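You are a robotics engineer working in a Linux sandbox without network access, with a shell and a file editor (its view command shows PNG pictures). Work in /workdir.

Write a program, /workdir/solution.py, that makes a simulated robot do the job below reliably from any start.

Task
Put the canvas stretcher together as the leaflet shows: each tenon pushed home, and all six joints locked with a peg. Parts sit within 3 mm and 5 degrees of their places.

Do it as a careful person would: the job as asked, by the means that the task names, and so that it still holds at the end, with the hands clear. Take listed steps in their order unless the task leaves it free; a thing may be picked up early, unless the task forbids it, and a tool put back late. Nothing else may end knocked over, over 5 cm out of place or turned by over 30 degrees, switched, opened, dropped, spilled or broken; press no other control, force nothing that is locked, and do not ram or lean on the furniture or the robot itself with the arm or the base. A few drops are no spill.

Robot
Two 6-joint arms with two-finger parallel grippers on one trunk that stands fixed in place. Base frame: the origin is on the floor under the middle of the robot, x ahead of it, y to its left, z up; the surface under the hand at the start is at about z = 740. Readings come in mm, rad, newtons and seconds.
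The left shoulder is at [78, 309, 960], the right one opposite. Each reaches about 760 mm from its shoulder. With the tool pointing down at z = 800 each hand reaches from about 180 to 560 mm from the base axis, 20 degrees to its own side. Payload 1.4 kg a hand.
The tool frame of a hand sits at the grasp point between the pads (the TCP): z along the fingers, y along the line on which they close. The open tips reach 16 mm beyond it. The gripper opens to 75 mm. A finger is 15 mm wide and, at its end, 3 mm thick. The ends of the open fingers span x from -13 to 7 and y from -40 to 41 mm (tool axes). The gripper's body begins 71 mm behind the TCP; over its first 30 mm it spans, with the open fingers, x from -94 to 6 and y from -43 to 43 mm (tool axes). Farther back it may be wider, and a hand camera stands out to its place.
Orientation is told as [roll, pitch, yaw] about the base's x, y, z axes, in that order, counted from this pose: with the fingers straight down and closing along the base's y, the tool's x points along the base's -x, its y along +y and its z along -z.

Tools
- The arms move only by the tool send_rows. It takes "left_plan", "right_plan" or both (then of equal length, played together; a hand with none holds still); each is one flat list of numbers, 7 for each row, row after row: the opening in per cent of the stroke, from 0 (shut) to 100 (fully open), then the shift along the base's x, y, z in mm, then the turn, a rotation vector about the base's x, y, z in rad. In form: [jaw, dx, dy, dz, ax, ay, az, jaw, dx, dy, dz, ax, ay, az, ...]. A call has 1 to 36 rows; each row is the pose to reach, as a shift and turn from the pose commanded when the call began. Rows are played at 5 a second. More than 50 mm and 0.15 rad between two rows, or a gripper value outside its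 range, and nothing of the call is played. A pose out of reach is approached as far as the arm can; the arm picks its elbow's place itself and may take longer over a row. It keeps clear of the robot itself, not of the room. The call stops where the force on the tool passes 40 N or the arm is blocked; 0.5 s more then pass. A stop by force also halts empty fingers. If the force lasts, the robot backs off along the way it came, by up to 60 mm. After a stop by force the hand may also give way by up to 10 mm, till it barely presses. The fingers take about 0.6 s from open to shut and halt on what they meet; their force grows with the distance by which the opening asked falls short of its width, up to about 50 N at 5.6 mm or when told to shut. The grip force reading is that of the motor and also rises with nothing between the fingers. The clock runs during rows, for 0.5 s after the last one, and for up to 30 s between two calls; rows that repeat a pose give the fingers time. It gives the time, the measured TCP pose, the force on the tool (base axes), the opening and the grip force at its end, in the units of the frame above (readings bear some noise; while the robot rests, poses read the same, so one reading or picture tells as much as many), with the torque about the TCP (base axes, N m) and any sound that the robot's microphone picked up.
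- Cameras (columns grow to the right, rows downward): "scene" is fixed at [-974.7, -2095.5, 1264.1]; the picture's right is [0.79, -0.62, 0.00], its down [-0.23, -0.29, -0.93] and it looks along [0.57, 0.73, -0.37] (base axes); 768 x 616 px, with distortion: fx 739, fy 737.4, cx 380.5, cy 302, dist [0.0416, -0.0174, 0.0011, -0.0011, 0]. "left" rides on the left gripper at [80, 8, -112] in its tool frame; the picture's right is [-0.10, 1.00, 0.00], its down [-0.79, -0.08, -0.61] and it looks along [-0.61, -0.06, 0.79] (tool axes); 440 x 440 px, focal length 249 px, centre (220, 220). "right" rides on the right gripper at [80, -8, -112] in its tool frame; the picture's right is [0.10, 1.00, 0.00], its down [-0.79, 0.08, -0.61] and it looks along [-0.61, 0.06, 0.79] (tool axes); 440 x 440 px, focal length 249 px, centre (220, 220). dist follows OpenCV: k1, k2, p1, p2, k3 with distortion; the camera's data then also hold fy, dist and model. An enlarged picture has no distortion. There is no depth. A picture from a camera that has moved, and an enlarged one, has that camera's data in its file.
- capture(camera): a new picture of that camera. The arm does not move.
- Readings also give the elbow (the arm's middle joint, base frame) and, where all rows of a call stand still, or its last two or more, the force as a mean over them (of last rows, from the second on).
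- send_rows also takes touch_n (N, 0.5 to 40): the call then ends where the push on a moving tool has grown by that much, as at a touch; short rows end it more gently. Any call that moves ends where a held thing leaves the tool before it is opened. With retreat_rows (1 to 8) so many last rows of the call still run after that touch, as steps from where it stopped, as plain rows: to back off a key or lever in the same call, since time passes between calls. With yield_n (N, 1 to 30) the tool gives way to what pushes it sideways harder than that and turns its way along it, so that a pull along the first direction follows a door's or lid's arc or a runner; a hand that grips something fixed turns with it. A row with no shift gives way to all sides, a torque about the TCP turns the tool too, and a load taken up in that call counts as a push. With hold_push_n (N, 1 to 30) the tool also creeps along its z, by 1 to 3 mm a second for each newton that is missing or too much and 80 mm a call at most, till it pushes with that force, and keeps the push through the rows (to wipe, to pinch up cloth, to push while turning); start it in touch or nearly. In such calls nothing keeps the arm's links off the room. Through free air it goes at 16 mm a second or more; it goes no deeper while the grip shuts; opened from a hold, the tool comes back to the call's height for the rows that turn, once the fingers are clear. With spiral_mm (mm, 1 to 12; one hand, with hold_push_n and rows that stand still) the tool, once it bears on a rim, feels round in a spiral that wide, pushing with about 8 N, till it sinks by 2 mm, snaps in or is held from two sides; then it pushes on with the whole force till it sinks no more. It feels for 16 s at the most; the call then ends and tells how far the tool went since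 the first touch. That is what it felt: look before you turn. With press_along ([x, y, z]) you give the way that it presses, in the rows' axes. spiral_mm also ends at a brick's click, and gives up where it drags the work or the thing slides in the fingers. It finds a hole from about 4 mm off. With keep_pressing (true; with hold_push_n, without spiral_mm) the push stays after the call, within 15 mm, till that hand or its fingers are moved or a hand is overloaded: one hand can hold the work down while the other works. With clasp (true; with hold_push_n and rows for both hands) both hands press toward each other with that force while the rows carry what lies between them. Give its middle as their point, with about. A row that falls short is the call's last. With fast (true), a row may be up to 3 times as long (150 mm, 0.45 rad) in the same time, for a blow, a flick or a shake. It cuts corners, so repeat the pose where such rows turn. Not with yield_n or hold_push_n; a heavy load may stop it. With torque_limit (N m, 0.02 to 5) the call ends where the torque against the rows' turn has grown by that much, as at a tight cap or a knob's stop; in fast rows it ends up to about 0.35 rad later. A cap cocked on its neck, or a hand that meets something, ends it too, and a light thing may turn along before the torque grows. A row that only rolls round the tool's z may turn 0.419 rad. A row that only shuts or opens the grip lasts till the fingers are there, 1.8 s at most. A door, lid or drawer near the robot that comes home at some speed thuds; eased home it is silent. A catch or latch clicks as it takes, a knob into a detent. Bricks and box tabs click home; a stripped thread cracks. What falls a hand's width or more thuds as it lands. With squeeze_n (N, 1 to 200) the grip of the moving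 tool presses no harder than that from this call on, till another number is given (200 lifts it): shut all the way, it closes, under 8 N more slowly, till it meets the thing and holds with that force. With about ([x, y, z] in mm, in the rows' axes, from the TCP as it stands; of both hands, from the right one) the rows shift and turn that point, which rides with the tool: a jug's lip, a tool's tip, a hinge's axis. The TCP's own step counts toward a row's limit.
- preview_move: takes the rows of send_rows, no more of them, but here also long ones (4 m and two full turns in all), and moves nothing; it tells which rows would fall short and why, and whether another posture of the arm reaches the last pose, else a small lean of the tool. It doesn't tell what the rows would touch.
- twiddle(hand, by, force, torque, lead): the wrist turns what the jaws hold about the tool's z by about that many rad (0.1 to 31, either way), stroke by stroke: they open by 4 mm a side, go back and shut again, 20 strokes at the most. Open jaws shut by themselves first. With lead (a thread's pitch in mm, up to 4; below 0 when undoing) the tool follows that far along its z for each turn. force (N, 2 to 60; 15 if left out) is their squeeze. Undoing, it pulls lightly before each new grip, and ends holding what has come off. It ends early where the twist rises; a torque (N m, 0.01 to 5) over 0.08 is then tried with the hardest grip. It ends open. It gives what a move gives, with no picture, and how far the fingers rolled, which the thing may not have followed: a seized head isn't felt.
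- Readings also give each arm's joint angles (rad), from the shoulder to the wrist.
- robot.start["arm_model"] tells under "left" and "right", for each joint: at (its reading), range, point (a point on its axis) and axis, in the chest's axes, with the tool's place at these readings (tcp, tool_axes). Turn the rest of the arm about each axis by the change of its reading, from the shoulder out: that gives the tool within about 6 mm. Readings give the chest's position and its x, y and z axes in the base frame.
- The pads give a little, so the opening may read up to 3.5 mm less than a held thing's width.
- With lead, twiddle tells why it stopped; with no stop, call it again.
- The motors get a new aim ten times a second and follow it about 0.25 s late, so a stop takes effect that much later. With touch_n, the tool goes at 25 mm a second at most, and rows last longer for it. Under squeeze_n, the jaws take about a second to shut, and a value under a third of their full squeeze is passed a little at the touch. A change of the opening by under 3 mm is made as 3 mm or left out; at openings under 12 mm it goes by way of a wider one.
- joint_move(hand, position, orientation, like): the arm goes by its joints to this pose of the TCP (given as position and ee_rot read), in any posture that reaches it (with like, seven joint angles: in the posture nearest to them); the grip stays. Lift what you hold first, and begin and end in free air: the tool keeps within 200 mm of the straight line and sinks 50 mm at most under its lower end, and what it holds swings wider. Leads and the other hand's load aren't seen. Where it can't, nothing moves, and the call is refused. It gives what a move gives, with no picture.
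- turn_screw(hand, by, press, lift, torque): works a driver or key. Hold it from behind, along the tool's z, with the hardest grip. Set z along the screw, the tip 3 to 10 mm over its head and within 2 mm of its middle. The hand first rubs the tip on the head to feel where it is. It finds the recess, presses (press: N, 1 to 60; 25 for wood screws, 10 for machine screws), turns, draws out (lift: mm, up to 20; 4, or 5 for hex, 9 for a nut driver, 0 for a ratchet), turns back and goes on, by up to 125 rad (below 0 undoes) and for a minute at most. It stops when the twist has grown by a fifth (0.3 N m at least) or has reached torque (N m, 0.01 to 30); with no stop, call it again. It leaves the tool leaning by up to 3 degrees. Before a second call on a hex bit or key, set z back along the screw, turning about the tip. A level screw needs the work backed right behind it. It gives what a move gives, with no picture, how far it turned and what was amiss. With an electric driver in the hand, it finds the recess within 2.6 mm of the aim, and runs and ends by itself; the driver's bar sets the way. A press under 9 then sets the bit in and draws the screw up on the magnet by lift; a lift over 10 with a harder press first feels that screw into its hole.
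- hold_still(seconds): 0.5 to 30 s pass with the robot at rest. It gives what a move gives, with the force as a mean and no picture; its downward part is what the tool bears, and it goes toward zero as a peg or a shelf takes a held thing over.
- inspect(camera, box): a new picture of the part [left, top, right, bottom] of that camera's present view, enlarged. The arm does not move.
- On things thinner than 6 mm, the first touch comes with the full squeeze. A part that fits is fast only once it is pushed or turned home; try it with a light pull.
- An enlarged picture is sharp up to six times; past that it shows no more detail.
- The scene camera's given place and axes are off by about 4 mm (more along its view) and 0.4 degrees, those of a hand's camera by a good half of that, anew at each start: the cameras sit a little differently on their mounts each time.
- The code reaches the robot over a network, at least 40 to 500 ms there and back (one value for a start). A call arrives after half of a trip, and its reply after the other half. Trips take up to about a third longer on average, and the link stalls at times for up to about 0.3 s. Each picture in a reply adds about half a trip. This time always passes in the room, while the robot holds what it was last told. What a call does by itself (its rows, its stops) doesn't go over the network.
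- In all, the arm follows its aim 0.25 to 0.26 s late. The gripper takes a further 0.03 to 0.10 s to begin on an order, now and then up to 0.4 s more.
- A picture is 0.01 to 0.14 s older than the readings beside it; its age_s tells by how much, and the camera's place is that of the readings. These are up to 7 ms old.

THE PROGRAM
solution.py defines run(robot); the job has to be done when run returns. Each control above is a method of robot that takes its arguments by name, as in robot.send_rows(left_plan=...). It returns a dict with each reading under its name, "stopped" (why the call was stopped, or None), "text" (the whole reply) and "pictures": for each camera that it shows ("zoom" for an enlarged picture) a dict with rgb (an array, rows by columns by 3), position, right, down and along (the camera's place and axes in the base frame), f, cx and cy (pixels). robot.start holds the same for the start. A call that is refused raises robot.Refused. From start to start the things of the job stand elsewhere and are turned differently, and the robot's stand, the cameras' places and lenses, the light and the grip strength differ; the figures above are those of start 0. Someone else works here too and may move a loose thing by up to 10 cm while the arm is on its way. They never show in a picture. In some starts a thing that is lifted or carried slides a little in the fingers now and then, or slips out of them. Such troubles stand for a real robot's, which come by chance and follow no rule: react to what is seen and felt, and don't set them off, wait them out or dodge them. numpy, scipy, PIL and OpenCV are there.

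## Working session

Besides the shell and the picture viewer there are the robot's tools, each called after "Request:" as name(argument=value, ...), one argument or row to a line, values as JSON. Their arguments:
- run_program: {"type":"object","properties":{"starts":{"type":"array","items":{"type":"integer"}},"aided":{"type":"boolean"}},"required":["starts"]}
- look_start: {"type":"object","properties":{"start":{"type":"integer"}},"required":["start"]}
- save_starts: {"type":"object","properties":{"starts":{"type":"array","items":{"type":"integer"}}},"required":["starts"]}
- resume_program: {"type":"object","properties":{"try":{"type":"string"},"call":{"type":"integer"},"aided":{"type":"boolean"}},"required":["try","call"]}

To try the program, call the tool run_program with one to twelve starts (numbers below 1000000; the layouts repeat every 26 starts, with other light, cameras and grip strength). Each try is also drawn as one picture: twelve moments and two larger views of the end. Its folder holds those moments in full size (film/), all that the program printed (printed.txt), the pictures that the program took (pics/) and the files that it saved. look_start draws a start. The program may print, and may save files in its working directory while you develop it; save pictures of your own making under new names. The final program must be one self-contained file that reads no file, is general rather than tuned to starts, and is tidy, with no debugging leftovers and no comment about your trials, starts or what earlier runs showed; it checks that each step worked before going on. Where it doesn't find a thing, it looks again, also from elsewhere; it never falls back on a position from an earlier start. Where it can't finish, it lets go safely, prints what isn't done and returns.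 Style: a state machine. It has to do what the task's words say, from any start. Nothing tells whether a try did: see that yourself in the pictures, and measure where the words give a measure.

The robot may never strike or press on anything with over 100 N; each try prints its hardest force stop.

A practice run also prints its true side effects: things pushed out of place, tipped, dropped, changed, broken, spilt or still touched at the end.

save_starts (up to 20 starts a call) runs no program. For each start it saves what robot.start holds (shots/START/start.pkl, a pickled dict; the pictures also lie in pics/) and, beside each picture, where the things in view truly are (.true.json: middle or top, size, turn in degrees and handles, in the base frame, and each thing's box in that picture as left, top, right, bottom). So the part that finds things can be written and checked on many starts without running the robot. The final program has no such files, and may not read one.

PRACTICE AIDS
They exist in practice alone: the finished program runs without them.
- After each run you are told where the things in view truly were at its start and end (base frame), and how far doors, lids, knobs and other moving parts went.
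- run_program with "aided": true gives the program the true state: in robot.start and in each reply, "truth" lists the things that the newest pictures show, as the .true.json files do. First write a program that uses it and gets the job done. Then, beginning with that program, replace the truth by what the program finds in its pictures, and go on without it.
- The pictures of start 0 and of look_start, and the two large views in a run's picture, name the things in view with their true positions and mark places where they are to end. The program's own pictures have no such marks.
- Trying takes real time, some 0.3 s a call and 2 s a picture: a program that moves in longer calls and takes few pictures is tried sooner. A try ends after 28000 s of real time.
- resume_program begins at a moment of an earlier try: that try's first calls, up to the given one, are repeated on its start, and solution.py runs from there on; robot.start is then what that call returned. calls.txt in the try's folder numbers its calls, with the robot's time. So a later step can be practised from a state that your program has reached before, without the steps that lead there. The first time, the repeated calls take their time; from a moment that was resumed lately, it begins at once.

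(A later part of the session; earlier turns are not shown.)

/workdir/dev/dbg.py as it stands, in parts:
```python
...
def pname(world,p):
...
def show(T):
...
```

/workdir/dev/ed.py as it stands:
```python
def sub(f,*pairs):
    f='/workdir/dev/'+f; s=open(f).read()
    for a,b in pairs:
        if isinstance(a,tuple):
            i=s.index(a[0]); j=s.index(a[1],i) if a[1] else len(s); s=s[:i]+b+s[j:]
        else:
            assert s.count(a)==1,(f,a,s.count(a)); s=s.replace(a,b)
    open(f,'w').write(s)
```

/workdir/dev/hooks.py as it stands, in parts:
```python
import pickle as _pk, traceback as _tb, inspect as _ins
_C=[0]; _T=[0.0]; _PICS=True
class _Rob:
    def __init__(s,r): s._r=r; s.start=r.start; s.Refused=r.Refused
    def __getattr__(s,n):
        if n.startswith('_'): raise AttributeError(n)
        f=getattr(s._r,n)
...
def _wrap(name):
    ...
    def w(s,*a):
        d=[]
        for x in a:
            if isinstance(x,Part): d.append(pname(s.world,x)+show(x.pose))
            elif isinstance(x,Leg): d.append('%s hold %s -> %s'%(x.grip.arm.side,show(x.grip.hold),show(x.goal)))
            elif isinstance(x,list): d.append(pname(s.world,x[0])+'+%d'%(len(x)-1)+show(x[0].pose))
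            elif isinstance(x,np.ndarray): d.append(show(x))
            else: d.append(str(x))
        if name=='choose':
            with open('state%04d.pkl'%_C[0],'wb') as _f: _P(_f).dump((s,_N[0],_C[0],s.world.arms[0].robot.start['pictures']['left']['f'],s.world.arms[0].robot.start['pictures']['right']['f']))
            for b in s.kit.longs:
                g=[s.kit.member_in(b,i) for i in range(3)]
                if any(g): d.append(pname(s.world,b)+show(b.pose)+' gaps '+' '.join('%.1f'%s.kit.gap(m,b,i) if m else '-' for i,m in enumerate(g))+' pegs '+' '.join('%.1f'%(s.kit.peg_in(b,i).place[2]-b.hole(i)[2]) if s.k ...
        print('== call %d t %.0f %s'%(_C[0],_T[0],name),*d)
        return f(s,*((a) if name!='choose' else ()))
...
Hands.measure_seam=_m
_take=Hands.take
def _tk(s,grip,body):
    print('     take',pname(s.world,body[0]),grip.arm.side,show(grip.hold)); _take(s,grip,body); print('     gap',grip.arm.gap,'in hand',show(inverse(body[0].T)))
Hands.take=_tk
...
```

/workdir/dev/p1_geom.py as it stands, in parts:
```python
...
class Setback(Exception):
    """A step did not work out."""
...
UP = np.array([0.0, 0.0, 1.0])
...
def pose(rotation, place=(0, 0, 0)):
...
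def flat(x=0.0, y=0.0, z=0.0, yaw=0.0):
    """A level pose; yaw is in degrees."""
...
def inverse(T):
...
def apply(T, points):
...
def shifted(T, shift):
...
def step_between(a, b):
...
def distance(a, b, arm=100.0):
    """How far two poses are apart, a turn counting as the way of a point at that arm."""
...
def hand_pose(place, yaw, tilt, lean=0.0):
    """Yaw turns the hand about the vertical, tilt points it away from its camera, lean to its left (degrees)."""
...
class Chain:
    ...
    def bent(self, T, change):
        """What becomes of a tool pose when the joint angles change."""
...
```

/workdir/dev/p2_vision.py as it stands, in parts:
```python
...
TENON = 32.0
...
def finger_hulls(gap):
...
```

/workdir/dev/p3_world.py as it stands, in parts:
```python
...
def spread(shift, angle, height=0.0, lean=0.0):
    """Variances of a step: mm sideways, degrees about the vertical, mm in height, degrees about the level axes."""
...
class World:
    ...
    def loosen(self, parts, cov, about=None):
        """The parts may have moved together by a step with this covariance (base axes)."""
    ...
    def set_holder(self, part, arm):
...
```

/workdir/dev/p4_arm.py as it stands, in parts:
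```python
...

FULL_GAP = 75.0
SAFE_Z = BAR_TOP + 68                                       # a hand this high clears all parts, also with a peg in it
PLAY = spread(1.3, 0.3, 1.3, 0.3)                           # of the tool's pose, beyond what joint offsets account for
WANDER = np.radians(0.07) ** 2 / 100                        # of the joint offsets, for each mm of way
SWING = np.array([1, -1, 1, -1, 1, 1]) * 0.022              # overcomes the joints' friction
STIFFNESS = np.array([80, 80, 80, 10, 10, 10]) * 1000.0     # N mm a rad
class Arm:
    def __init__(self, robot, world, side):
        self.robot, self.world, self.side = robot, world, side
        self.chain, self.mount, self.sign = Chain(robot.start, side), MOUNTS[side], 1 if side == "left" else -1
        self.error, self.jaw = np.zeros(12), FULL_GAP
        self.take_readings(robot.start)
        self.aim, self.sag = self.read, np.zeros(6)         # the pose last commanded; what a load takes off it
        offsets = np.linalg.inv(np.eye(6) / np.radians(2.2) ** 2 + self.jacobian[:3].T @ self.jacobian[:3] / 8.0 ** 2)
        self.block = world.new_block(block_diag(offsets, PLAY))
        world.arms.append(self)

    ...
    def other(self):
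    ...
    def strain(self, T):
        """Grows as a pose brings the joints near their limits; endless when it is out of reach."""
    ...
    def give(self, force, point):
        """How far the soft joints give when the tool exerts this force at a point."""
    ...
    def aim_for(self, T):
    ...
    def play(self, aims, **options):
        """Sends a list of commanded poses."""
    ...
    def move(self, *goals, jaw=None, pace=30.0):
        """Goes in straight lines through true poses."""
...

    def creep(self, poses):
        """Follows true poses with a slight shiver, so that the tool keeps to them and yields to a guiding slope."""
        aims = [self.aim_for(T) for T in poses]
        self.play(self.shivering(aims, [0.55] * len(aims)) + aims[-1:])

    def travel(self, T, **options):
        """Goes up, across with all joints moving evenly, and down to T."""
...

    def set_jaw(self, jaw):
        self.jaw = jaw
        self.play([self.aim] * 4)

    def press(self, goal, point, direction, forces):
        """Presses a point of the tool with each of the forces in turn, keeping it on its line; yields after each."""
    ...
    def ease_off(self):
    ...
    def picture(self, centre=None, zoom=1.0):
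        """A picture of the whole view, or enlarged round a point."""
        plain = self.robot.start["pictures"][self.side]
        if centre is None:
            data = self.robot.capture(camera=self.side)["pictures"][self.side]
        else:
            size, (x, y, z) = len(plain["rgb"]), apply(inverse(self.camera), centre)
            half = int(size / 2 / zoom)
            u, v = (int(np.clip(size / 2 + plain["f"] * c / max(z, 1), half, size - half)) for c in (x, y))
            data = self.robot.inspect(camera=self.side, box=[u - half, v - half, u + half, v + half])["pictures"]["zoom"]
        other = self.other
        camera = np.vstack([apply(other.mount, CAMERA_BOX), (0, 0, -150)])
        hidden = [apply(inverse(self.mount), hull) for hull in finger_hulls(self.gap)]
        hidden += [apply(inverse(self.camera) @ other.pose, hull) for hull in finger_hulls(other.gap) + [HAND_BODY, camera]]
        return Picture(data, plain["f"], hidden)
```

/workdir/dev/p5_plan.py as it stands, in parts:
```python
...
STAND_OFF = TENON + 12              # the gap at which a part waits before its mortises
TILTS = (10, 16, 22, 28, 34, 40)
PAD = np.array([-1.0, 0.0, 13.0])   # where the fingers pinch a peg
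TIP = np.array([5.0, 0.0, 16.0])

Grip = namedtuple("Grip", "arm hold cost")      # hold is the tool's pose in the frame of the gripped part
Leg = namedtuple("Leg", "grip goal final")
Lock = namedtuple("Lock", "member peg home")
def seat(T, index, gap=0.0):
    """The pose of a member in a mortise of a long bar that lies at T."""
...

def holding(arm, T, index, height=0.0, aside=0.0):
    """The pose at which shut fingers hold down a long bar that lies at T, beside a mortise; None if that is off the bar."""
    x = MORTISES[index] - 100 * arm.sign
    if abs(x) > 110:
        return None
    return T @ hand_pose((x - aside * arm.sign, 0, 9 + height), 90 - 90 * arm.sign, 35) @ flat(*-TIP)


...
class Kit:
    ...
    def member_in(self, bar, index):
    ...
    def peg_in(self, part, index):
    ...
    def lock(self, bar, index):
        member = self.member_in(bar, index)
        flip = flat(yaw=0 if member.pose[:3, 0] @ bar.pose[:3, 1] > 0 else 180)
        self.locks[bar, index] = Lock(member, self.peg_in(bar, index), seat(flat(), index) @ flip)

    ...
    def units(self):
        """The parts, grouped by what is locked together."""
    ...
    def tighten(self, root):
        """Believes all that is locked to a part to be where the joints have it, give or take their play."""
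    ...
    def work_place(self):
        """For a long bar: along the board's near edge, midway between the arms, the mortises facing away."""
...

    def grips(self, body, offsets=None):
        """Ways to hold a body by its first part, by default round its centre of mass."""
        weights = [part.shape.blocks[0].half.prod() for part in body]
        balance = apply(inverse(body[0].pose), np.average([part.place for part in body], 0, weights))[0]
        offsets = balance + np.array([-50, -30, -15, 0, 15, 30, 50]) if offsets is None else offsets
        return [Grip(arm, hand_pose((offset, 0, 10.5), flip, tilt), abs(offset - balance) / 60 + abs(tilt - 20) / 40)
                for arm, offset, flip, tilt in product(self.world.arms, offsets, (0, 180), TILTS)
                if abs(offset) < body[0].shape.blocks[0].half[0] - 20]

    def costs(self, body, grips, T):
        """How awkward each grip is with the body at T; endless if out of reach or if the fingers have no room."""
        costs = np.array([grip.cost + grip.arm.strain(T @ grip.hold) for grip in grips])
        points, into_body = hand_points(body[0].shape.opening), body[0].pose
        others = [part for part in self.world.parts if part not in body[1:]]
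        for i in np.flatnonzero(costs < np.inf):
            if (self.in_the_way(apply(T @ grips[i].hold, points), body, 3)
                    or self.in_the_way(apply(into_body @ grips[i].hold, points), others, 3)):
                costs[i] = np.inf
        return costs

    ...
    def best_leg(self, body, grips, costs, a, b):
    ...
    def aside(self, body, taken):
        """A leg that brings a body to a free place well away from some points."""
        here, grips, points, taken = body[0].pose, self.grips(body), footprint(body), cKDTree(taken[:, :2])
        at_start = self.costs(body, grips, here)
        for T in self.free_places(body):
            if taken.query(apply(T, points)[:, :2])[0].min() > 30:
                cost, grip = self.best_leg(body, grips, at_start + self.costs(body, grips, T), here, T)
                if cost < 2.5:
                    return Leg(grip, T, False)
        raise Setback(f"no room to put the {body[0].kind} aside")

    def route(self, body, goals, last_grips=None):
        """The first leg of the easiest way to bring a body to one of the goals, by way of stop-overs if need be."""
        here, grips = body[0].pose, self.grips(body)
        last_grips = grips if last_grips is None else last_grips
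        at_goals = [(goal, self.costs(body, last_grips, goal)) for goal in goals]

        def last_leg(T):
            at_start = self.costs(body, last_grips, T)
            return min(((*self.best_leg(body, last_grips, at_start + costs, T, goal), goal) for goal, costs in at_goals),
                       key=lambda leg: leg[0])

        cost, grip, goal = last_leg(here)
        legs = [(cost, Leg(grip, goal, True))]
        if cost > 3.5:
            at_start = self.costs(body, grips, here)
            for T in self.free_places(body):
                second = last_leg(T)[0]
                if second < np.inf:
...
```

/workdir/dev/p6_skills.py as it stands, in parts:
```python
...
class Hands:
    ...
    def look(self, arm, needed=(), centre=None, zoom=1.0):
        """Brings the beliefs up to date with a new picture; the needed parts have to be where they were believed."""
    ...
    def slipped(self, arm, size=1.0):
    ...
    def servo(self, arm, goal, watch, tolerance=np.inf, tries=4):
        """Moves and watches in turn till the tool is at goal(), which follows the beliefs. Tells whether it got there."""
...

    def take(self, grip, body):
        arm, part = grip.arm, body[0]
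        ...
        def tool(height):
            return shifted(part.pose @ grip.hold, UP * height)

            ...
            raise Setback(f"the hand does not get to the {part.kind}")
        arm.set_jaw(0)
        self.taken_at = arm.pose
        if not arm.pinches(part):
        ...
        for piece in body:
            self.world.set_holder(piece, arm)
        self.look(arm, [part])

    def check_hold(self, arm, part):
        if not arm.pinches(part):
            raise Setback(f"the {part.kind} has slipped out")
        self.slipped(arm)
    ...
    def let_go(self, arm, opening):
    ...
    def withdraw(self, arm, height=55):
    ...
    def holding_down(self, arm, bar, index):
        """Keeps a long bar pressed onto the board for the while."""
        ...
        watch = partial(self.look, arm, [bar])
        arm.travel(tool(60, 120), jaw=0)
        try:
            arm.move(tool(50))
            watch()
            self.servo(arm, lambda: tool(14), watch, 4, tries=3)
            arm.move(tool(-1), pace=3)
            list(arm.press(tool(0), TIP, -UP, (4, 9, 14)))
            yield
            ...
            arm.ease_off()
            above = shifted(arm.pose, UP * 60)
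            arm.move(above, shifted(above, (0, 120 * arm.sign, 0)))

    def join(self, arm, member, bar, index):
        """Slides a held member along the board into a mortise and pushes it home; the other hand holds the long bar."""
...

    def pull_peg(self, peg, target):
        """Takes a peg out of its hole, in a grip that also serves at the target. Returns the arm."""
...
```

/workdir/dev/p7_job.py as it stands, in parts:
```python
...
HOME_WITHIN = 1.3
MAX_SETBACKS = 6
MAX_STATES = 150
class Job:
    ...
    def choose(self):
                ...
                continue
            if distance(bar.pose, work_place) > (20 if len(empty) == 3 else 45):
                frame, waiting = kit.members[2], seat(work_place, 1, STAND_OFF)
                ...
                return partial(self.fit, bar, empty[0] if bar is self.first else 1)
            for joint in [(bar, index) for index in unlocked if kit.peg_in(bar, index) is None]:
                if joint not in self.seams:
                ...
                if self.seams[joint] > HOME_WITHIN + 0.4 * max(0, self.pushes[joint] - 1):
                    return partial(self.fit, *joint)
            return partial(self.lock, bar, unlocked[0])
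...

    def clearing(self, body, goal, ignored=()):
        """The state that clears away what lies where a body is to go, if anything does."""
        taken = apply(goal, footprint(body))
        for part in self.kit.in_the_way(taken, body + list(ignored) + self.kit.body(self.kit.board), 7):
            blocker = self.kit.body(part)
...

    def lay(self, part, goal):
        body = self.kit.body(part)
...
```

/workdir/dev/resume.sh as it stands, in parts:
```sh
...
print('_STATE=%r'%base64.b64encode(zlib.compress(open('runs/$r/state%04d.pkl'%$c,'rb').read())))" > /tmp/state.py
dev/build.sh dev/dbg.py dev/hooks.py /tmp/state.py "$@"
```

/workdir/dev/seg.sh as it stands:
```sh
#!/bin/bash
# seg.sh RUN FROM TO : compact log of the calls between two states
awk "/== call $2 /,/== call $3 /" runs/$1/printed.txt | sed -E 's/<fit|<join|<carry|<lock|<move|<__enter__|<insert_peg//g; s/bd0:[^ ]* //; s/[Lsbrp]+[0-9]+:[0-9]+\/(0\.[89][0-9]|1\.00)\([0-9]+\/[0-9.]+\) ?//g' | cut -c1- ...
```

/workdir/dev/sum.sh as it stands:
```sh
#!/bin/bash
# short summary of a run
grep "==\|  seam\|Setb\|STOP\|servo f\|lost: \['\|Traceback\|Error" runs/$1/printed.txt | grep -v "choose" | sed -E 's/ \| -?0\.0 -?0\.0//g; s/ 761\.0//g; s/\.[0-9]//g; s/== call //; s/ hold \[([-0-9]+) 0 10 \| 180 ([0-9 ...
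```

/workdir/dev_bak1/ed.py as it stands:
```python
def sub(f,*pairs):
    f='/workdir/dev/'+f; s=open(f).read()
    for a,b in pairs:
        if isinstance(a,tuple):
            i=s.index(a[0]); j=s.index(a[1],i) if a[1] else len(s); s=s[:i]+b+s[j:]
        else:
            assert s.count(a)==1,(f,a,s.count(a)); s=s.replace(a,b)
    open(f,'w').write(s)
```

```bash
cd /workdir/dev; python3 - <<'E'
from ed import sub
sub('p4_arm.py',
('''        self.error, self.jaw = np.zeros(12), FULL_GAP
''','''        self.error, self.jaw = np.zeros(12), FULL_GAP
        self.off_centre = 0.0                               # of the line on which the fingers meet, as the camera sees it
'''),
('''    def creep(self, poses):
        """Follows true poses with a slight shiver, so that the tool keeps to them and yields to a guiding slope."""
        aims = [self.aim_for(T) for T in poses]
''','''    def creep(self, poses, forces=None):
        """Follows true poses with a slight shiver, so that the tool keeps to them and yields to a guiding slope."""
        aims = [self.aim_for(T) for T in poses]
        if forces is not None:
            aims = [self.chain.bent(T, self.give(force, apply(self.pose, PAD))) for T, force in zip(aims, forces)]
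'''),
('''    def set_jaw(self, jaw):
        self.jaw = jaw
        self.play([self.aim] * 4)
''','''    def set_jaw(self, jaw, squeeze=FIRM):
        self.jaw = jaw
        self.play([self.aim] * (4 if squeeze == FIRM else 7), squeeze_n=squeeze)
'''),
('''FULL_GAP = 75.0
''','''FULL_GAP = 75.0
FIRM, LIGHT = 200, 10                                       # squeeze of the fingers, N
PAD = np.array([-1.0, 0.0, 13.0])                           # where the fingers pinch, in the tool frame
TIP = np.array([5.0, 0.0, 16.0])
'''),
('hidden = [apply(inverse(self.mount), hull) for hull in finger_hulls(self.gap)]','hidden = [apply(inverse(self.mount), hull + (0, self.off_centre, 0)) for hull in finger_hulls(self.gap)]'))
sub('p5_plan.py',
('''PAD = np.array([-1.0, 0.0, 13.0])   # where the fingers pinch a peg
TIP = np.array([5.0, 0.0, 16.0])
''',''),
('Leg = namedtuple("Leg", "grip goal final")','Leg = namedtuple("Leg", "grip goal")'),
(('    def grips(self','    def costs'),'''    def grips(self, body):
        """Ways to hold a body by its first part, round its centre of mass."""
        weights = [part.shape.blocks[0].half.prod() for part in body]
        balance = apply(inverse(body[0].pose), np.average([part.place for part in body], 0, weights))[0]
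        return [Grip(arm, hand_pose((balance + offset, 0, GRIP_Z), flip, tilt), abs(offset) / 60 + abs(tilt - 20) / 40)
                for arm, offset, flip, tilt in product(self.world.arms, (-50, -30, -15, 0, 15, 30, 50), (0, 180), TILTS)
                if abs(balance + offset) < body[0].shape.blocks[0].half[0] - 20]

    def pushing_grip(self, member, bar, index):
        """A grip close to the tenon, for an arm whose fellow can hold the long bar meanwhile."""
        grips = [Grip(arm, facing(member, bar) @ hand_pose((-55, 0, GRIP_Z), 0, tilt), abs(tilt - 16) / 40)
                 for arm, tilt in product(self.world.arms, TILTS) if holding(arm.other, bar.pose, index) is not None]
        costs = [grip.cost + grip.arm.strain(member.pose @ grip.hold)
                 + grip.arm.other.strain(holding(grip.arm.other, bar.pose, index)) for grip in grips]
        if min(costs) == np.inf:
            raise Setback(f"the {member.kind} is out of reach")
        return grips[np.argmin(costs)]

'''),
('''def holding(arm''','''def facing(member, bar):
    """The half turn, or none, after which the x of a member points away from a long bar."""
    return flat(yaw=0 if member.pose[:3, 0] @ bar.pose[:3, 1] > 0 else 180)


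def holding(arm'''),
('''        flip = flat(yaw=0 if member.pose[:3, 0] @ bar.pose[:3, 1] > 0 else 180)
        self.locks[bar, index] = Lock(member, self.peg_in(bar, index), seat(flat(), index) @ flip)''','''        self.locks[bar, index] = Lock(member, self.peg_in(bar, index), seat(flat(), index) @ facing(member, bar))'''),
('TILTS = (10','GRIP_Z = 10.5                       # of the tool over the middle of a bar\nTILTS = (10'),
('return Leg(grip, T, False)\n        raise','return Leg(grip, T)\n        raise'),
(('    def route(self','        def last_leg'),'''    def route(self, body, goals):
        """The first leg of the easiest way to bring a body to one of the goals, by way of stop-overs if need be."""
        here, grips = body[0].pose, self.grips(body)
        at_goals = [(goal, self.costs(body, grips, goal)) for goal in goals]

'''),
('self.costs(body, last_grips, T)','self.costs(body, grips, T)'),
('self.best_leg(body, last_grips,','self.best_leg(body, grips,'),
('Leg(grip, goal, True)','Leg(grip, goal)'),('Leg(grip, T, False)','Leg(grip, T)'))
sub('p6_skills.py',
('def take(self, grip, body):','def take(self, grip, body, squeeze=FIRM):'),
('return shifted(part.pose @ grip.hold, UP * height)','return shifted(part.pose @ grip.hold @ flat(0, -arm.off_centre), UP * height)'),
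('''        arm.set_jaw(0)
        self.taken_at''','''        arm.set_jaw(0, squeeze)
        self.taken_at'''),
('''            self.world.set_holder(piece, arm)
        self.look(arm, [part])
''','''            self.world.set_holder(piece, arm)
        self.kit.tighten(part)
        self.look(arm, [part])
        if len(body) == 1 and part.kind != "peg":
            arm.off_centre = apply(part.T, apply(inverse(part.T), PAD) * [1, 0, 1])[1].clip(-4, 4)
'''),
('''        arm.travel(tool(60, 120), jaw=0)
        try:
            arm.move(tool(50))
''','''        arm.travel(tool(60, 120), jaw=0)
        try:
            arm.move(tool(45, 25))
'''),
('''            above = shifted(arm.pose, UP * 60)
            arm.move(above, shifted(above, (0, 120 * arm.sign, 0)))
''','''            arm.move(*(shifted(arm.pose, (0, aside * arm.sign, up)) for aside, up in ((0, 15), (25, 45), (120, 65))))
'''),
('list(arm.press(tool(0), TIP, -UP, (4, 9, 14)))','list(arm.press(tool(0), TIP, -UP, (4, 10, 17)))'),
(('    def join(self','    def pull_peg'),'''    def join(self, member, bar, index):
        """Slides a member along the board into a mortise, in a light grip that lets it line up by itself."""
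        world, kit = self.world, self.kit
        grip, body, flip = kit.pushing_grip(member, bar, index), kit.body(member, bar), facing(member, bar)
        arm, beside = grip.arm, [part for part in kit.body(bar) if part not in body]

        def tool(gap, aside=0.0):
            return seat(bar.pose, index, gap) @ flat(0, aside, -0.7) @ flip @ inverse(member.T)

        def watch(pushed=0.2):
            world.loosen(beside, spread(2.5 * pushed, 1.2 * pushed), bar.place)
            for unit in kit.units():
                if unit[0] in beside:
                    world.loosen(unit, spread(0.7 * pushed, 0.2 * pushed))
            self.slipped(arm, 0.2 + pushed / 2)
            kit.tighten(member)
            for eye in (arm.other, arm):
                self.look(eye, [bar, member])
            return kit.gap(member, bar, index)

        def slide(gaps, force, aside=0.0):
            rise = np.clip((min(TENON, gaps[0] + 1) - gaps) / 6 + (np.arange(len(gaps)) - 12).clip(0) / 4, 0, 1)
            arm.creep([tool(gap, aside) for gap in gaps], np.outer(rise, -force * bar.pose[:3, 1]))
            return watch(1)

        self.take(grip, body, LIGHT)
        with self.holding_down(arm.other, bar, index):
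            gap = watch(1)
            for aside in (0, -1.3, 1.3, -2.6, 2.6, 0):
                if gap > TENON - 7:
                    self.servo(arm, lambda: tool(TENON + 6, aside), watch, 1.3, tries=3)
                    gap = slide(np.linspace(TENON + 5, TENON - 10, 16), 2, aside)
            if gap > TENON - 7:
                arm.ease_off()
                raise Setback(f"the {member.kind} does not go into its mortise")
            for force in (2.5, 3, 4, 5):
                if gap > 0.6 or force == 2.5:
                    gap = slide(np.r_[np.linspace(gap, 0, 12), np.zeros(8)], force)
            arm.ease_off()
            self.let_go(arm, member.shape.opening)
        self.withdraw(arm)

'''))
sub('p7_job.py',
(('            if distance(bar.pose, work_place) > (20','            for joint in'),'''            if bar is self.second and len(empty) == 3:
                return self.bring_together
            if distance(bar.pose, work_place) > (15 if len(empty) == 3 else 45):
                return partial(self.lay, bar, [work_place])
            if empty:
                return partial(self.bring_member, bar, empty[0])
'''),
('return partial(self.fit, *joint)','return partial(self.fit, kit.member_in(*joint), *joint)'),
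(('    def lay(self','    def check'),'''    def lay(self, part, goals):
        body = self.kit.body(part)
        return self.clearing(body, goals[0]) or partial(self.move, body, self.kit.route(body, goals))

    def bring_member(self, bar, index):
        """Has a member laid in front of its mortise."""
        kit = self.kit
        goals = [seat(bar.pose, index, STAND_OFF) @ flat(yaw=yaw) for yaw in (0, 180)]
        loose = [member for member in (kit.members[2:] if index == 1 else kit.members[:2]) if bar not in kit.body(member)]
        member = min(loose, key=lambda member: min(distance(member.pose, T, 20) for T in goals))
        if kit.gap(member, bar, index) < STAND_OFF + 15:
            return partial(self.fit, member, bar, index)
        return partial(self.lay, member, goals)

    def bring_together(self):
        """Has the half frame turned round, and the second long bar laid in front of its tenons."""
        kit, brace, bar = self.kit, self.kit.members[2], self.second
        waiting = seat(flat(), 1, STAND_OFF) @ flat(yaw=180) @ facing(brace, self.first)
        if distance(brace.pose, kit.work_place() @ waiting) > 30:
            return partial(self.lay, brace, [kit.work_place() @ waiting])
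        if kit.gap(brace, bar, 1) > STAND_OFF + 15:
            return partial(self.lay, bar, [brace.pose @ inverse(waiting)])
        return partial(self.fit, brace, bar, 1)

    def fit(self, member, bar, index):
        self.seams.clear()
        self.hands.join(member, bar, index)
        self.pushes[bar, index] += 1
        return partial(self.check, bar, index)

'''),
('def clearing(self, body, goal, ignored=()):','def clearing(self, body, goal):'),
('body + list(ignored) + self.kit.body(self.kit.board), 7','body + self.kit.body(self.kit.board), 6'),
('MAX_SETBACKS = 6','MAX_SETBACKS = 8'))
sub('hooks.py',
("            elif isinstance(x,list): d.append","            elif isinstance(x,list) and isinstance(x[0],np.ndarray): d.append(show(x[0]))\n            elif isinstance(x,list): d.append"),
("def _tk(s,grip,body):","def _tk(s,grip,body,*a):"),("_take(s,grip,body);","_take(s,grip,body,*a);"),
("_take=Hands.take","""_ch=Hands.check_hold
def _c(s,arm,part):
    T=part.T; _ch(s,arm,part); m=step_between(T,part.T)
    if np.linalg.norm(m[:3])>1.5 or np.linalg.norm(m[3:5])>0.03: print('     SLID',pname(s.world,part),m[:3],np.degrees(m[3:]),arm.gap)
Hands.check_hold=_c
_take=Hands.take"""))
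E
cd ..; sed -i 's/servo f\\|/servo f\\|SLID\\|/' dev/sum.sh; dev/build.sh dev/dbg.py dev/hooks.py
```

```text
(no output)
```

Request:
run_program(
  starts=[0,1,2,3],
)

```text
start 0: the program ran to its end; ended at 961 s after 378 calls; force stops 0; side effects: none; picture: runs/026_start0/film.png
truly, at the start (base frame, mm): long stretcher bar middle [450.0, 69.0, 761.0], turned -91.0 degrees; long stretcher bar middle [570.0, 322.0, 761.0], turned 179.0 degrees; short stretcher bar middle [560.0, -158.0, 761.0], turned -91.0 degrees; short stretcher bar middle [559.0, -243.0, 761.0], turned -91.0 degrees; narrow cross brace middle [572.0, 412.0, 761.0], turned -91.0 degrees; locking peg middle [432.0, -320.0, 768.0], turned -91.0 degrees; locking peg middle [482.0, -321.0, 768.0], turned -91.0 degrees; locking peg middle [532.0, -322.0, 768.0], turned -91.0 degrees; locking peg middle [582.0, -323.0, 768.0], turned -91.0 degrees; locking peg middle [632.0, -324.0, 768.0], turned -91.0 degrees; locking peg middle [682.0, -325.0, 768.0], turned -91.0 degrees
truly, at the end (base frame, mm): long stretcher bar middle [439.0, -8.0, 761.0], turned -92.0 degrees; long stretcher bar middle [570.0, 322.0, 761.0], turned 179.0 degrees; short stretcher bar middle [542.0, 119.0, 761.0], turned 88.0 degrees; short stretcher bar middle [535.0, -141.0, 761.0], turned -92.0 degrees; narrow cross brace middle [571.0, 337.0, 779.0], turned -91.0 degrees; locking peg middle [432.0, -320.0, 768.0], turned -91.0 degrees; locking peg middle [482.0, -321.0, 768.0], turned -91.0 degrees; locking peg middle [532.0, -322.0, 768.0], turned -91.0 degrees; locking peg middle [582.0, -323.0, 768.0], turned -91.0 degrees; locking peg middle [632.0, -324.0, 768.0], turned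 -91.0 degrees; locking peg middle [682.0, -325.0, 768.0], turned -91.0 degrees; stretcher work board middle [565.0, 67.0, 755.0], turned -91.0 degrees
6 L survey 
  97 L survey 
Setback: not found: brace
== call 227 t 531 recover
  98 R recover 
  99 L recover 
== call 229 t 531 choose L1[428.5 -6.3 761.0 | -0.0 0.0 -91.2] gaps 0.1 - 0.3 pegs - - -
== call 229 t 531 survey
  100 R survey 
  101 R survey 
  102 R survey L2:40/0.60(1/0.7)
  103 L survey L2:100/0.66(26/1.0)
  104 L survey L2:116/0.68(18/1.0)
  105 L survey 
  106 R survey 
  107 R survey L2:23/0.79(3/1.0)
  108 R survey 
  109 L survey L2:122/0.60(18/0.9)
  110 L survey 
  111 L survey 
Setback: not found: brace
== call 257 t 615 recover
  112 R recover 
  113 L recover 
== call 259 t 615 choose L1[428.4 -6.4 761.0 | -0.0 0.0 -91.2] gaps 0.1 - 0.3 pegs - - -
== call 259 t 615 survey
  114 R survey 
  115 R survey 
  116 R survey L2:41/0.62(2/0.8)
  117 L survey L2:101/0.68(26/1.0)
  118 L survey L2:115/0.69(17/1.0)
  119 L survey 
  120 R survey 
  121 R survey L2:24/0.77(3/1.0)
  122 R survey 
  123 L survey L2:122/0.62(19/0.9)
  124 L survey 
  125 L survey 
Setback: not found: brace
== call 287 t 700 recover
  126 R recover 
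  127 L recover 
== call 289 t 700 choose L1[428.3 -6.4 761.0 | -0.0 0.0 -91.2] gaps 0.1 - 0.3 pegs - - -
== call 289 t 700 survey
  128 R survey 
  129 R survey 
  130 R survey L2:41/0.63(2/0.9)
  131 L survey L2:100/0.65(26/1.0)
  132 L survey L2:116/0.69(19/1.0)
  133 L survey 
  134 R survey 
  135 R survey L2:24/0.78(3/1.0)
  136 R survey 
  137 L survey L2:125/0.60(21/0.9)
  138 L survey 
  139 L survey 
Setback: not found: brace
== call 317 t 786 recover
  140 R recover 
  141 L recover 
== call 319 t 786 choose L1[428.3 -6.4 761.0 | -0.0 0.0 -91.2] gaps 0.1 - 0.2 pegs - - -
== call 319 t 786 survey
  142 R survey 
  143 R survey 
  144 R survey L2:41/0.60(2/0.7)
  145 L survey L2:100/0.68(26/1.0)
  146 L survey L2:115/0.69(17/1.0)
  147 L survey 
  148 R survey 
  149 R survey L2:24/0.76(3/1.0)
  150 R survey 
  151 L survey L2:123/0.59(18/0.9)
  152 L survey 
  153 L survey 
Setback: not found: brace
== call 347 t 871 recover
  154 R recover 
  155 L recover 
== call 349 t 871 choose L1[428.3 -6.4 761.0 | -0.0 0.0 -91.2] gaps 0.1 - 0.3 pegs - - -
== call 349 t 871 survey
  156 R survey 
  157 R survey 
  158 R survey L2:41/0.63(2/0.9)
  159 L survey L2:100/0.71(26/1.0)
  160 L survey L2:115/0.69(18/1.0)
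  161 L survey 
  162 R survey 
  163 R survey L2:24/0.77(3/1.0)
  164 R survey 
  165 L survey L2:122/0.61(19/1.0)
  166 L survey 
  167 L survey 
Setback: not found: brace
== call 377 t 955 finish
locked 0

start 1: the program ran to its end; ended at 1295 s after 630 calls; force stops 0; side effects: none; picture: runs/026_start1/film.png
truly, at the start (base frame, mm): long stretcher bar middle [451.0, 43.0, 761.0], turned -92.0 degrees; long stretcher bar middle [574.0, 294.0, 761.0], turned 178.0 degrees; short stretcher bar middle [560.0, -185.0, 761.0], turned -92.0 degrees; short stretcher bar middle [557.0, -270.0, 761.0], turned -92.0 degrees; narrow cross brace middle [576.0, 384.0, 761.0], turned -92.0 degrees; locking peg middle [630.0, -352.0, 768.0], turned -92.0 degrees; locking peg middle [680.0, -354.0, 768.0], turned -92.0 degrees
truly, at the end (base frame, mm): long stretcher bar middle [626.0, -19.0, 761.0], turned 89.0 degrees; long stretcher bar middle [425.0, -15.0, 761.0], turned -91.0 degrees; short stretcher bar middle [522.0, -147.0, 761.0], turned -91.0 degrees; short stretcher bar middle [527.0, 113.0, 761.0], turned 89.0 degrees; narrow cross brace middle [525.0, -17.0, 761.0], turned 89.0 degrees; locking peg middle [626.0, 111.0, 768.0], turned 81.0 degrees; locking peg middle [623.0, -19.0, 768.0], turned 100.0 degrees; locking peg middle [621.0, -148.0, 768.0], turned 123.0 degrees; locking peg middle [424.0, -145.0, 768.0], turned -81.0 degrees; locking peg middle [427.0, -16.0, 768.0], turned -92.0 degrees; locking peg middle [429.0, 115.0, 768.0], turned -95.0 degrees
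.  17.6]
  257 R watch<insert_peg<lock L2:67/0.97(15/1.0) p11:20/1.00(1/1.0) rel [-129.3 -0.9 10.0 | -0.8 -1.3 91.4] F [-1.3 -1.3 22. ]
   SORTED OUT, lost: []
  258 R insert_peg<lock bd0:84/0.01(75/0.0) L2:97/0.97(8/1.0) p11:16/1.00(7/1.0) rel [-128.9 -3.0 12.3 | -0.0 0.0 0.8] F [0.  0.7 0.6]
   SORTED OUT, lost: []
  259 R insert_peg<lock bd0:14/0.00(14/0.0) L2:63/0.98(21/1.0) p11:45/1.00(18/1.0) rel [-129.1 -0.8 10.6 | -0.0 0.0 0.6] F [0.  0.7 0.6]
== call 593 t 1227 choose L1[632.3 -19.8 761.0 | -0.0 -0.0 88.3] gaps 0.0 0.0 0.0 pegs -0.0 -0.0 -0.0 L2[432.3 -14.0 761.0 | 0.0 0.0 -92.1] gaps -0.8 0.0 0.9 pegs 1.6 0.0 -0.0
== call 593 t 1227 lock L2[432.4 -13.7 761.0 | 0.0 0.0 -91.7] 0
     take p11 left [-3.2 0.0 21.1 | 180.0 10.0 180.0]
  260 L take<pull_peg<lock p11:13/1.00(3/1.0)
  261 L take p11:13/0.94(4/1.0)
  262 L take p11:14/0.95(5/1.0)
  263 L take<pull_peg<lock 
     gap 14.3 in hand [-1.9 -0.9 23.6 | -179.7 10.2 180.0]
  264 L check_hold<_c<pull_peg<lock bd0:49/0.78(49/0.8) p11:8/1.00(2/1.0)
  265 L check_hold<_c<bring_peg<lock p11:8/1.00(2/1.0)
  266 L insert_peg<lock L2:100/0.99(20/1.0) p11:8/1.00(2/1.0) rel [-130.1 2.7 42.6 | 0.1 -0.2 91.6] F [ 0.3 -0.4  0.5]
  267 L watch<insert_peg L2:104/0.99(40/1.0) p11:21/1.00(5/1.0) rel [-130.5 2.7 32.1 | -0.1 -0.4 91.4] F [-1.4  0.2 -1.2]
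  268 L watch<insert_peg<lock L2:75/1.00(21/1.0) p11:14/1.00(0/1.0) rel [-129.5 1.1 12.7 | 0.1 -0.2 91.4] F [0.2 0.1 0.2]
  269 L watch<insert_peg<lock L2:72/1.00(20/1.0) p11:14/1.00(0/1.0) rel [-129.7 1.0 9.9 | -0.1 0.1 91.4] F [0.2 0.  4.3]
  270 L watch<insert_peg<lock L2:72/0.99(20/1.0) p11:14/1.00(0/1.0) rel [-129.6 1.1 9.9 | -0.0 0.2 91.4] F [-1.  -0.1  6.8]
  271 L watch<insert_peg<lock L2:72/0.99(20/1.0) p11:14/1.00(0/1.0) rel [-129.7 1.0 9.8 | 0.0 0.2 91.4] F [-0.2  0.6 11.1]
  272 L watch<insert_peg<lock L2:73/1.00(20/1.0) p11:13/1.00(0/0.0) rel [-129.7 1.1 9.7 | -0.1 0.4 91.4] F [-0.5 -0.3 16.9]
  273 L watch<insert_peg<lock L2:72/0.99(20/1.0) p11:13/1.00(0/0.0) rel [-129.6 1.1 9.7 | 0.1 0.5 91.4] F [-0.1  0.  21.7]
  274 L insert_peg<lock L2:91/0.97(10/1.0) p11:13/1.00(3/1.0) rel [-129.7 1.8 9.2 | -0.0 -0.0 0.0] F [-2.8  1.4 -0.6]
  275 L insert_peg<lock L2:66/1.00(21/1.0) p11:35/1.00(12/1.0) rel [-129.8 1.7 8.5 | -0.0 -0.0 0.0] F [-2.8  1.4 -0.6]
== call 629 t 1290 choose L1[630.2 -19.0 761.0 | -0.0 -0.0 88.6] gaps 0.0 0.3 0.1 pegs 0.0 0.0 -0.0 L2[429.3 -14.3 761.0 | 0.0 0.0 -91.4] gaps 0.7 0.6 1.0 pegs -0.5 -0.0 0.0
== call 629 t 1290 finish
locked 6

start 2: the program ran to its end; ended at 1498 s after 719 calls; force stops 0; side effects: none; picture: runs/026_start2/film.png
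truly, at the start (base frame, mm): long stretcher bar middle [449.0, 45.0, 761.0], turned -91.0 degrees; long stretcher bar middle [568.0, 298.0, 761.0], turned 179.0 degrees; short stretcher bar middle [561.0, -182.0, 761.0], turned -91.0 degrees; short stretcher bar middle [559.0, -267.0, 761.0], turned -91.0 degrees; narrow cross brace middle [569.0, 388.0, 761.0], turned -91.0 degrees; locking peg middle [433.0, -345.0, 768.0], turned -91.0 degrees; locking peg middle [483.0, -345.0, 768.0], turned -91.0 degrees; locking peg middle [533.0, -346.0, 768.0], turned -91.0 degrees; locking peg middle [583.0, -347.0, 768.0], turned -91.0 degrees; locking peg middle [633.0, -348.0, 768.0], turned -91.0 degrees; locking peg middle [683.0, -348.0, 768.0], turned -91.0 degrees
truly, at the end (base frame, mm): long stretcher bar middle [634.0, -1.0, 761.0], turned 90.0 degrees; long stretcher bar middle [433.0, -3.0, 761.0], turned -90.0 degrees; short stretcher bar middle [534.0, -132.0, 761.0], turned -89.0 degrees; short stretcher bar middle [532.0, 128.0, 761.0], turned 91.0 degrees; narrow cross brace middle [534.0, -2.0, 761.0], turned 91.0 degrees; locking peg middle [631.0, 129.0, 768.0], turned 79.0 degrees; locking peg middle [632.0, -1.0, 768.0], turned 80.0 degrees; locking peg middle [632.0, -131.0, 768.0], turned 111.0 degrees; locking peg middle [436.0, -133.0, 768.0], turned -91.0 degrees; locking peg middle [436.0, -3.0, 768.0], turned -93.0 degrees; locking peg middle [434.0, 127.0, 768.0], turned -77.0 degrees
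14/1.0) p11:20/1.00(0/0.0) rel [-128.5 0.2 10.2 | 0.0 -0.3 110.7] F [-1.5 -1.4 10.2]
  293 R watch<insert_peg<lock L2:74/0.91(14/1.0) p11:20/1.00(0/0.0) rel [-128.3 0.1 10.3 | 0.1 -0.4 110.6] F [-1.6 -0.9 14.8]
  294 R watch<insert_peg<lock L2:74/0.91(14/1.0) p11:20/1.00(0/0.0) rel [-128.3 -0.0 10.5 | -0.0 -0.3 110.6] F [-1.7 -1.8 21.1]
   SORTED OUT, lost: []
  295 R insert_peg<lock L2:107/0.96(9/1.0) p11:15/0.89(6/1.0) rel [-127.4 -3.0 14.2 | -0.0 0.0 0.1] F [-3.8 -6.3 -1. ]
  296 R insert_peg<lock L2:67/1.00(21/1.0) p11:44/0.98(18/1.0) rel [-128.5 -0.6 11.3 | -0.0 0.0 -0.1] F [-3.8 -6.3 -1. ]
== call 683 t 1426 choose L1[626.5 -7.7 761.0 | -0.0 0.0 89.4] gaps 0.0 0.3 0.0 pegs -0.0 -0.0 0.0 L2[425.9 -5.9 761.0 | 0.0 -0.0 -90.5] gaps 0.8 0.3 0.3 pegs 2.3 0.0 0.0
== call 683 t 1426 lock L2[426.5 -5.6 761.0 | 0.0 -0.0 -90.6] 0
     take p11 left [-3.2 0.0 21.1 | 180.0 10.0 180.0]
  297 L take<pull_peg<lock p11:14/1.00(3/1.0)
  298 L take p11:13/1.00(4/1.0)
  299 L take p11:15/1.00(5/1.0)
  300 L take<pull_peg<lock 
     gap 14.5 in hand [-3.1 -2.3 23.0 | 179.9 10.0 179.9]
  301 L check_hold<_c<pull_peg<lock p11:9/1.00(2/1.0)
  302 L check_hold<_c<bring_peg<lock p11:9/1.00(2/1.0)
  303 L insert_peg<lock L2:108/0.97(20/0.9) p11:8/1.00(2/1.0) rel [-130.1 2.3 41.8 | -0.1 -0.2 90.4] F [-0.5  0.3 -0.6]
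  304 L watch<insert_peg L2:112/0.99(40/1.0) p11:19/1.00(5/1.0) rel [-130.9 2.5 32.1 | -0.2 -0.2 90.6] F [ 0.5  0.2 -0.1]
  305 L watch<insert_peg L2:109/0.99(38/1.0) p11:20/0.93(5/1.0) rel [-130.5 1.4 31.2 | 0.2 -0.1 90.5] F [-0.3 -0.2  0.2]
  306 L watch<insert_peg<lock L2:102/0.99(37/1.0) p11:19/0.89(5/1.0) rel [-129.7 4.5 25.6 | -0.2 -0.9 90.5] F [-2.3  0.4  1.6]
  307 L watch<insert_peg L2:104/0.99(39/1.0) p11:20/0.97(5/1.0) rel [-130.7 2.0 31.5 | 0.1 0.1 90.6] F [-2.3  0.8  0.3]
  308 L watch<insert_peg<lock L2:81/0.99(21/1.0) p11:12/0.85(0/0.0) rel [-129.3 2.5 14.2 | 0.2 -0.2 90.6] F [ 0.3 -1.1  0.5]
  309 L watch<insert_peg<lock L2:76/0.99(19/1.0) p11:12/1.00(0/0.0) rel [-129.9 1.5 9.0 | 0.0 0.2 90.6] F [ 1.1 -1.8  4. ]
  310 L insert_peg<lock L2:98/0.99(10/1.0) p11:13/1.00(3/1.0) rel [-129.6 2.0 8.8 | -0.0 -0.0 0.0] F [-0.4 -0.1 -0.4]
  311 L insert_peg<lock L2:69/1.00(21/1.0) p11:35/1.00(13/1.0) rel [-129.9 1.9 8.3 | -0.0 -0.0 0.0] F [-0.4 -0.1 -0.4]
== call 717 t 1492 choose L1[625.9 -7.3 761.0 | -0.0 0.0 89.4] gaps 0.0 0.2 0.0 pegs 0.0 -0.0 -0.0 L2[425.2 -5.7 761.0 | 0.0 -0.0 -90.6] gaps 0.6 0.5 0.8 pegs -0.7 -0.0 0.0
== call 717 t 1492 finish
locked 6

start 3: the program ran to its end; ended at 1465 s after 796 calls; force stops 0; side effects: none; picture: runs/026_start3/film.png
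truly, at the start (base frame, mm): long stretcher bar middle [440.0, 63.0, 761.0], turned -91.0 degrees; long stretcher bar middle [559.0, 316.0, 761.0], turned 179.0 degrees; short stretcher bar middle [551.0, -164.0, 761.0], turned -91.0 degrees; short stretcher bar middle [549.0, -249.0, 761.0], turned -91.0 degrees; narrow cross brace middle [561.0, 406.0, 761.0], turned -91.0 degrees; locking peg middle [423.0, -327.0, 768.0], turned -91.0 degrees; locking peg middle [473.0, -328.0, 768.0], turned -91.0 degrees; locking peg middle [523.0, -329.0, 768.0], turned -91.0 degrees; locking peg middle [573.0, -330.0, 768.0], turned -91.0 degrees; locking peg middle [623.0, -330.0, 768.0], turned -91.0 degrees; locking peg middle [673.0, -331.0, 768.0], turned -91.0 degrees
truly, at the end (base frame, mm): long stretcher bar middle [626.0, -13.0, 761.0], turned 88.0 degrees; long stretcher bar middle [424.0, -7.0, 761.0], turned -92.0 degrees; short stretcher bar middle [520.0, -140.0, 761.0], turned -92.0 degrees; short stretcher bar middle [529.0, 120.0, 761.0], turned 88.0 degrees; narrow cross brace middle [525.0, -10.0, 761.0], turned 88.0 degrees; locking peg middle [623.0, -13.0, 768.0], turned 99.0 degrees; locking peg middle [618.0, -143.0, 768.0], turned 122.0 degrees; locking peg middle [422.0, -137.0, 768.0], turned -90.0 degrees; locking peg middle [359.0, 125.0, 748.0], turned -71.0 degrees; stretcher work board middle [555.0, 61.0, 755.0], turned -91.0 degrees
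is now the measured one
== call 644 t 1175 recover
  284 R recover 
  285 L recover 
== call 647 t 1176 choose L1[628.8 -1.1 761.0 | -0.0 0.0 89.2] gaps -0.1 0.2 0.1 pegs 0.0 0.0 -0.0 L2[428.0 1.0 761.0 | 0.0 -0.0 -90.6] gaps 1.0 0.6 0.5 pegs 0.0 0.0 -0.0
== call 647 t 1176 survey
  286 R survey 
  287 R survey 
  288 R survey 
  289 L survey 
  290 L survey 
  291 L survey 
  292 R survey 
  293 R survey 
  294 R survey 
  295 L survey 
  296 L survey 
  297 L survey 
Setback: not found: peg
== call 675 t 1234 recover
  298 R recover 
  299 L recover 
== call 677 t 1234 choose L1[629.4 -1.0 761.0 | -0.0 0.0 89.3] gaps 0.2 0.0 0.1 pegs -0.0 -0.0 0.0 L2[428.3 0.8 761.0 | 0.0 -0.0 -90.7] gaps 1.0 1.1 0.8 pegs 0.0 -0.0 -0.0
== call 677 t 1234 survey
  300 R survey 
  301 R survey 
  302 R survey s4:77/0.91(14/0.5)
  303 L survey 
  304 L survey 
  305 L survey 
  306 R survey 
  307 R survey 
  308 R survey 
  309 L survey 
  310 L survey 
  311 L survey 
Setback: not found: peg
== call 705 t 1291 recover
  312 R recover 
  313 L recover 
== call 707 t 1291 choose L1[629.4 -1.0 761.0 | -0.0 0.0 89.3] gaps 0.1 -0.0 -0.0 pegs -0.0 -0.0 0.0 L2[428.3 0.7 761.0 | 0.0 -0.0 -90.7] gaps 1.1 1.1 1.0 pegs 0.0 0.0 0.0
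== call 707 t 1291 survey
  314 R survey 
  315 R survey 
  316 R survey 
  317 L survey 
  318 L survey 
  319 L survey 
  320 R survey 
  321 R survey 
  322 R survey 
  323 L survey 
  324 L survey 
  325 L survey 
Setback: not found: peg
== call 735 t 1348 recover
  326 R recover 
  327 L recover 
== call 737 t 1348 choose L1[629.4 -0.9 761.0 | -0.0 0.0 89.4] gaps 0.1 0.0 -0.0 pegs -0.0 -0.0 0.0 L2[428.3 0.7 761.0 | 0.0 -0.0 -90.7] gaps 1.2 1.1 1.0 pegs 0.0 0.0 0.0
== call 737 t 1348 survey
  328 R survey 
  329 R survey s4:57/0.94(8/0.6)
  330 R survey s4:76/0.92(13/0.6)
  331 L survey 
  332 L survey 
  333 L survey 
  334 R survey 
  335 R survey 
  336 R survey 
  337 L survey 
  338 L survey 
  339 L survey 
Setback: not found: peg
== call 765 t 1405 recover
  340 R recover 
  341 L recover 
== call 767 t 1405 choose L1[629.3 -1.0 761.0 | -0.0 0.0 89.4] gaps 0.0 -0.1 0.0 pegs -0.0 -0.0 0.0 L2[428.2 0.7 761.0 | 0.0 0.0 -90.6] gaps 1.1 1.2 1.1 pegs 0.0 0.0 0.0
== call 767 t 1405 survey
  342 R survey 
  343 R survey s4:57/0.94(8/0.6)
  344 R survey 
  345 L survey 
  346 L survey 
  347 L survey 
  348 R survey 
  349 R survey 
  350 R survey 
  351 L survey 
  352 L survey 
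  353 L survey 
Setback: not found: peg
== call 795 t 1462 finish
locked 5
```

```bash
cd /workdir; python3 - <<'E'
import sys; sys.path.insert(0,'dev')
from ed import sub
sub('hooks.py',("_C=[0]; _T=[0.0]; _PICS=True","""_C=[0]; _T=[0.0]; _PICS=True
import builtins as _bi
def print(*a):
    with open('log.txt','a') as f: _bi.print(*a,file=f)
    if str(a[0]).startswith(('Setback','Trace','Not done','Done','locked','X')): _bi.print(_C[0],*[str(x)[:70] if not str(x).startswith(('Trace','X')) else x for x in a])"""))
E
sed -i 's#runs/$1/printed.txt#$(ls runs/$1/log.txt runs/$1/printed.txt 2>/dev/null | head -1)#' dev/sum.sh dev/seg.sh
dev/sum.sh 026_start0 120 | head -26; echo; dev/sum.sh 026_start3 120 | grep -v "check\|seam" | head -50
```

```text
0 t 0 survey
14 t 50 lay L1[434 72 -90] [423 -0 -90]
14 t 50 move s4+0[549 -152 179] right o0 t22 f-0 -> [509 -6 -90]
34 t 95 lay L1[435 78 -90] [425 -0 -90]
34 t 95 move L1+0[435 78 -90] left o0 t22 f180 -> [425 -0 -90]
54 t 141 lay s4[511 -7 -89] [571 127 -0]
54 t 141 move s4+0[511 -7 -89] left o0 t28 f180 -> [571 127 -0]
        servo failed [-04  08 -33] [ 08  05 -0 ] sag [0. 0. 0.]
Setback: the hand does not get to the short bar
66 t 168 recover
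69 t 171 lay s4[514 -11 -90] [575 122 -0]
69 t 171 move s4+0[514 -11 -90] left o0 t34 f180 -> [575 122 -0]
88 t 210 fit s4[577 123 -0] L1[430 -6 -90] 0
122 t 284 check L1[429 -5 -91] 0
     seam 0 believed 0
126 t 292 lay s3[552 -239 179] [571 -137 -0]
126 t 292 move s3+0[552 -239 179] right o0 t22 f-0 -> [571 -137 179]
146 t 335 fit s3[573 -138 179] L1[429 -5 -91] 2
180 t 407 check L1[428 -5 -91] 2
     seam 0 believed 0
184 t 416 lay br5[558 414 179] [572 -8 -1]
184 t 416 move br5+0[558 414 179] left o0 t40 f-0 -> [572 -8 178]
   STOP stopped in row 6 (left hand): the held thing left the tool; the commanded pose is now the measured one
Setback: stopped in row 6 (left hand): the held thing left the tool; the commanded pose is now the measured one
196 t 445 recover
199 t 446 survey

0 t 0 survey
14 t 46 lay L1[438 70 -89] [428 0 -89]
14 t 46 move s4+0[555 -153 0] right o0 t28 f180 -> [514 -8 90]
34 t 84 lay L1[437 75 -89] [428 0 -89]
34 t 84 move L1+0[437 75 -89] left o0 t22 f180 -> [428 0 -89]
     SLID L1 [-01  04  18] [-05 -07  03] 39
54 t 122 lay s4[516 -12 90] [572 131 0]
54 t 122 move s4+0[516 -12 90] left o0 t34 f-0 -> [572 131 -179]
   STOP stopped in row 3 (left hand): the held thing left the tool; the commanded pose is now the measured one
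Setback: stopped in row 3 (left hand): the held thing left the tool; the commanded pose is now the measured one
69 t 149 recover
72 t 150 fit s4[575 127 179] L1[431 -1 -89] 0
116 t 230 lay s3[558 -239 0] [576 -130 0]
116 t 230 move s3+0[558 -239 0] right o0 t22 f180 -> [576 -130 0]
136 t 265 fit s3[575 -132 0] L1[431 -1 -89] 2
177 t 337 lay br5[552 415 0] [575 -1 0]
177 t 337 move br5+0[552 415 0] left o0 t40 f180 -> [575 -1 0]
197 t 375 fit br5[576 -2 0] L1[431 -2 -89] 1
249 t 468 lock L1[431 -1 -89] 2
281 t 520 lock L1[431 -2 -90] 1
308 t 563 lock L1[430 -2 -89] 0
349 t 634 lock L1[430 -3 -89] 0
381 t 686 lay br5[529 -1 1] [574 1 -179]
381 t 686 move br5+6[529 -1 1] right o-42 t28 f180 -> [515 30 90]
   STOP stopped in row 4 (right hand): the held thing left the tool; the commanded pose is now the measured one
Setback: stopped in row 4 (right hand): the held thing left the tool; the commanded pose is now the measured one
391 t 708 recover
394 t 709 lay br5[523 -8 1] [574 2 -179]
394 t 709 move br5+6[523 -8 1] right o-42 t28 f180 -> [515 30 90]
413 t 746 lay br5[516 28 91] [574 2 -179]
413 t 746 move br5+6[516 28 91] left o-27 t40 f-0 -> [574 2 -179]
435 t 790 lay L2[552 327 -179] [429 3 -90]
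435 t 790 move L2+0[552 327 -179] left o0 t22 f-0 -> [511 350 -89]
454 t 828 lay L2[513 351 -89] [429 4 -90]
454 t 828 move L2+0[513 351 -89] left o-15 t22 f180 -> [429 4 -90]
474 t 869 fit br5[574 1 179] L2[430 2 -90] 1
525 t 964 lock L2[429 3 -90] 2
557 t 1018 lock L2[429 1 -90] 1
588 t 1072 lock L2[429 1 -90] 0
        servo failed [ 05 -06  06] [-05  03 -08] sag [ 08  05 -09]
629 t 1145 lock L2[430 3 -90] 0
   STOP stopped in row 5 (left hand): the held thing left the tool; the commanded pose is now the measured one
Setback: stopped in row 5 (left hand): the held thing left the tool; the commanded pose is now the measured one
644 t 1175 recover
647 t 1176 survey
Setback: not found: peg
675 t 1234 recover
677 t 1234 survey
Setback: not found: peg
705 t 1291 recover
```

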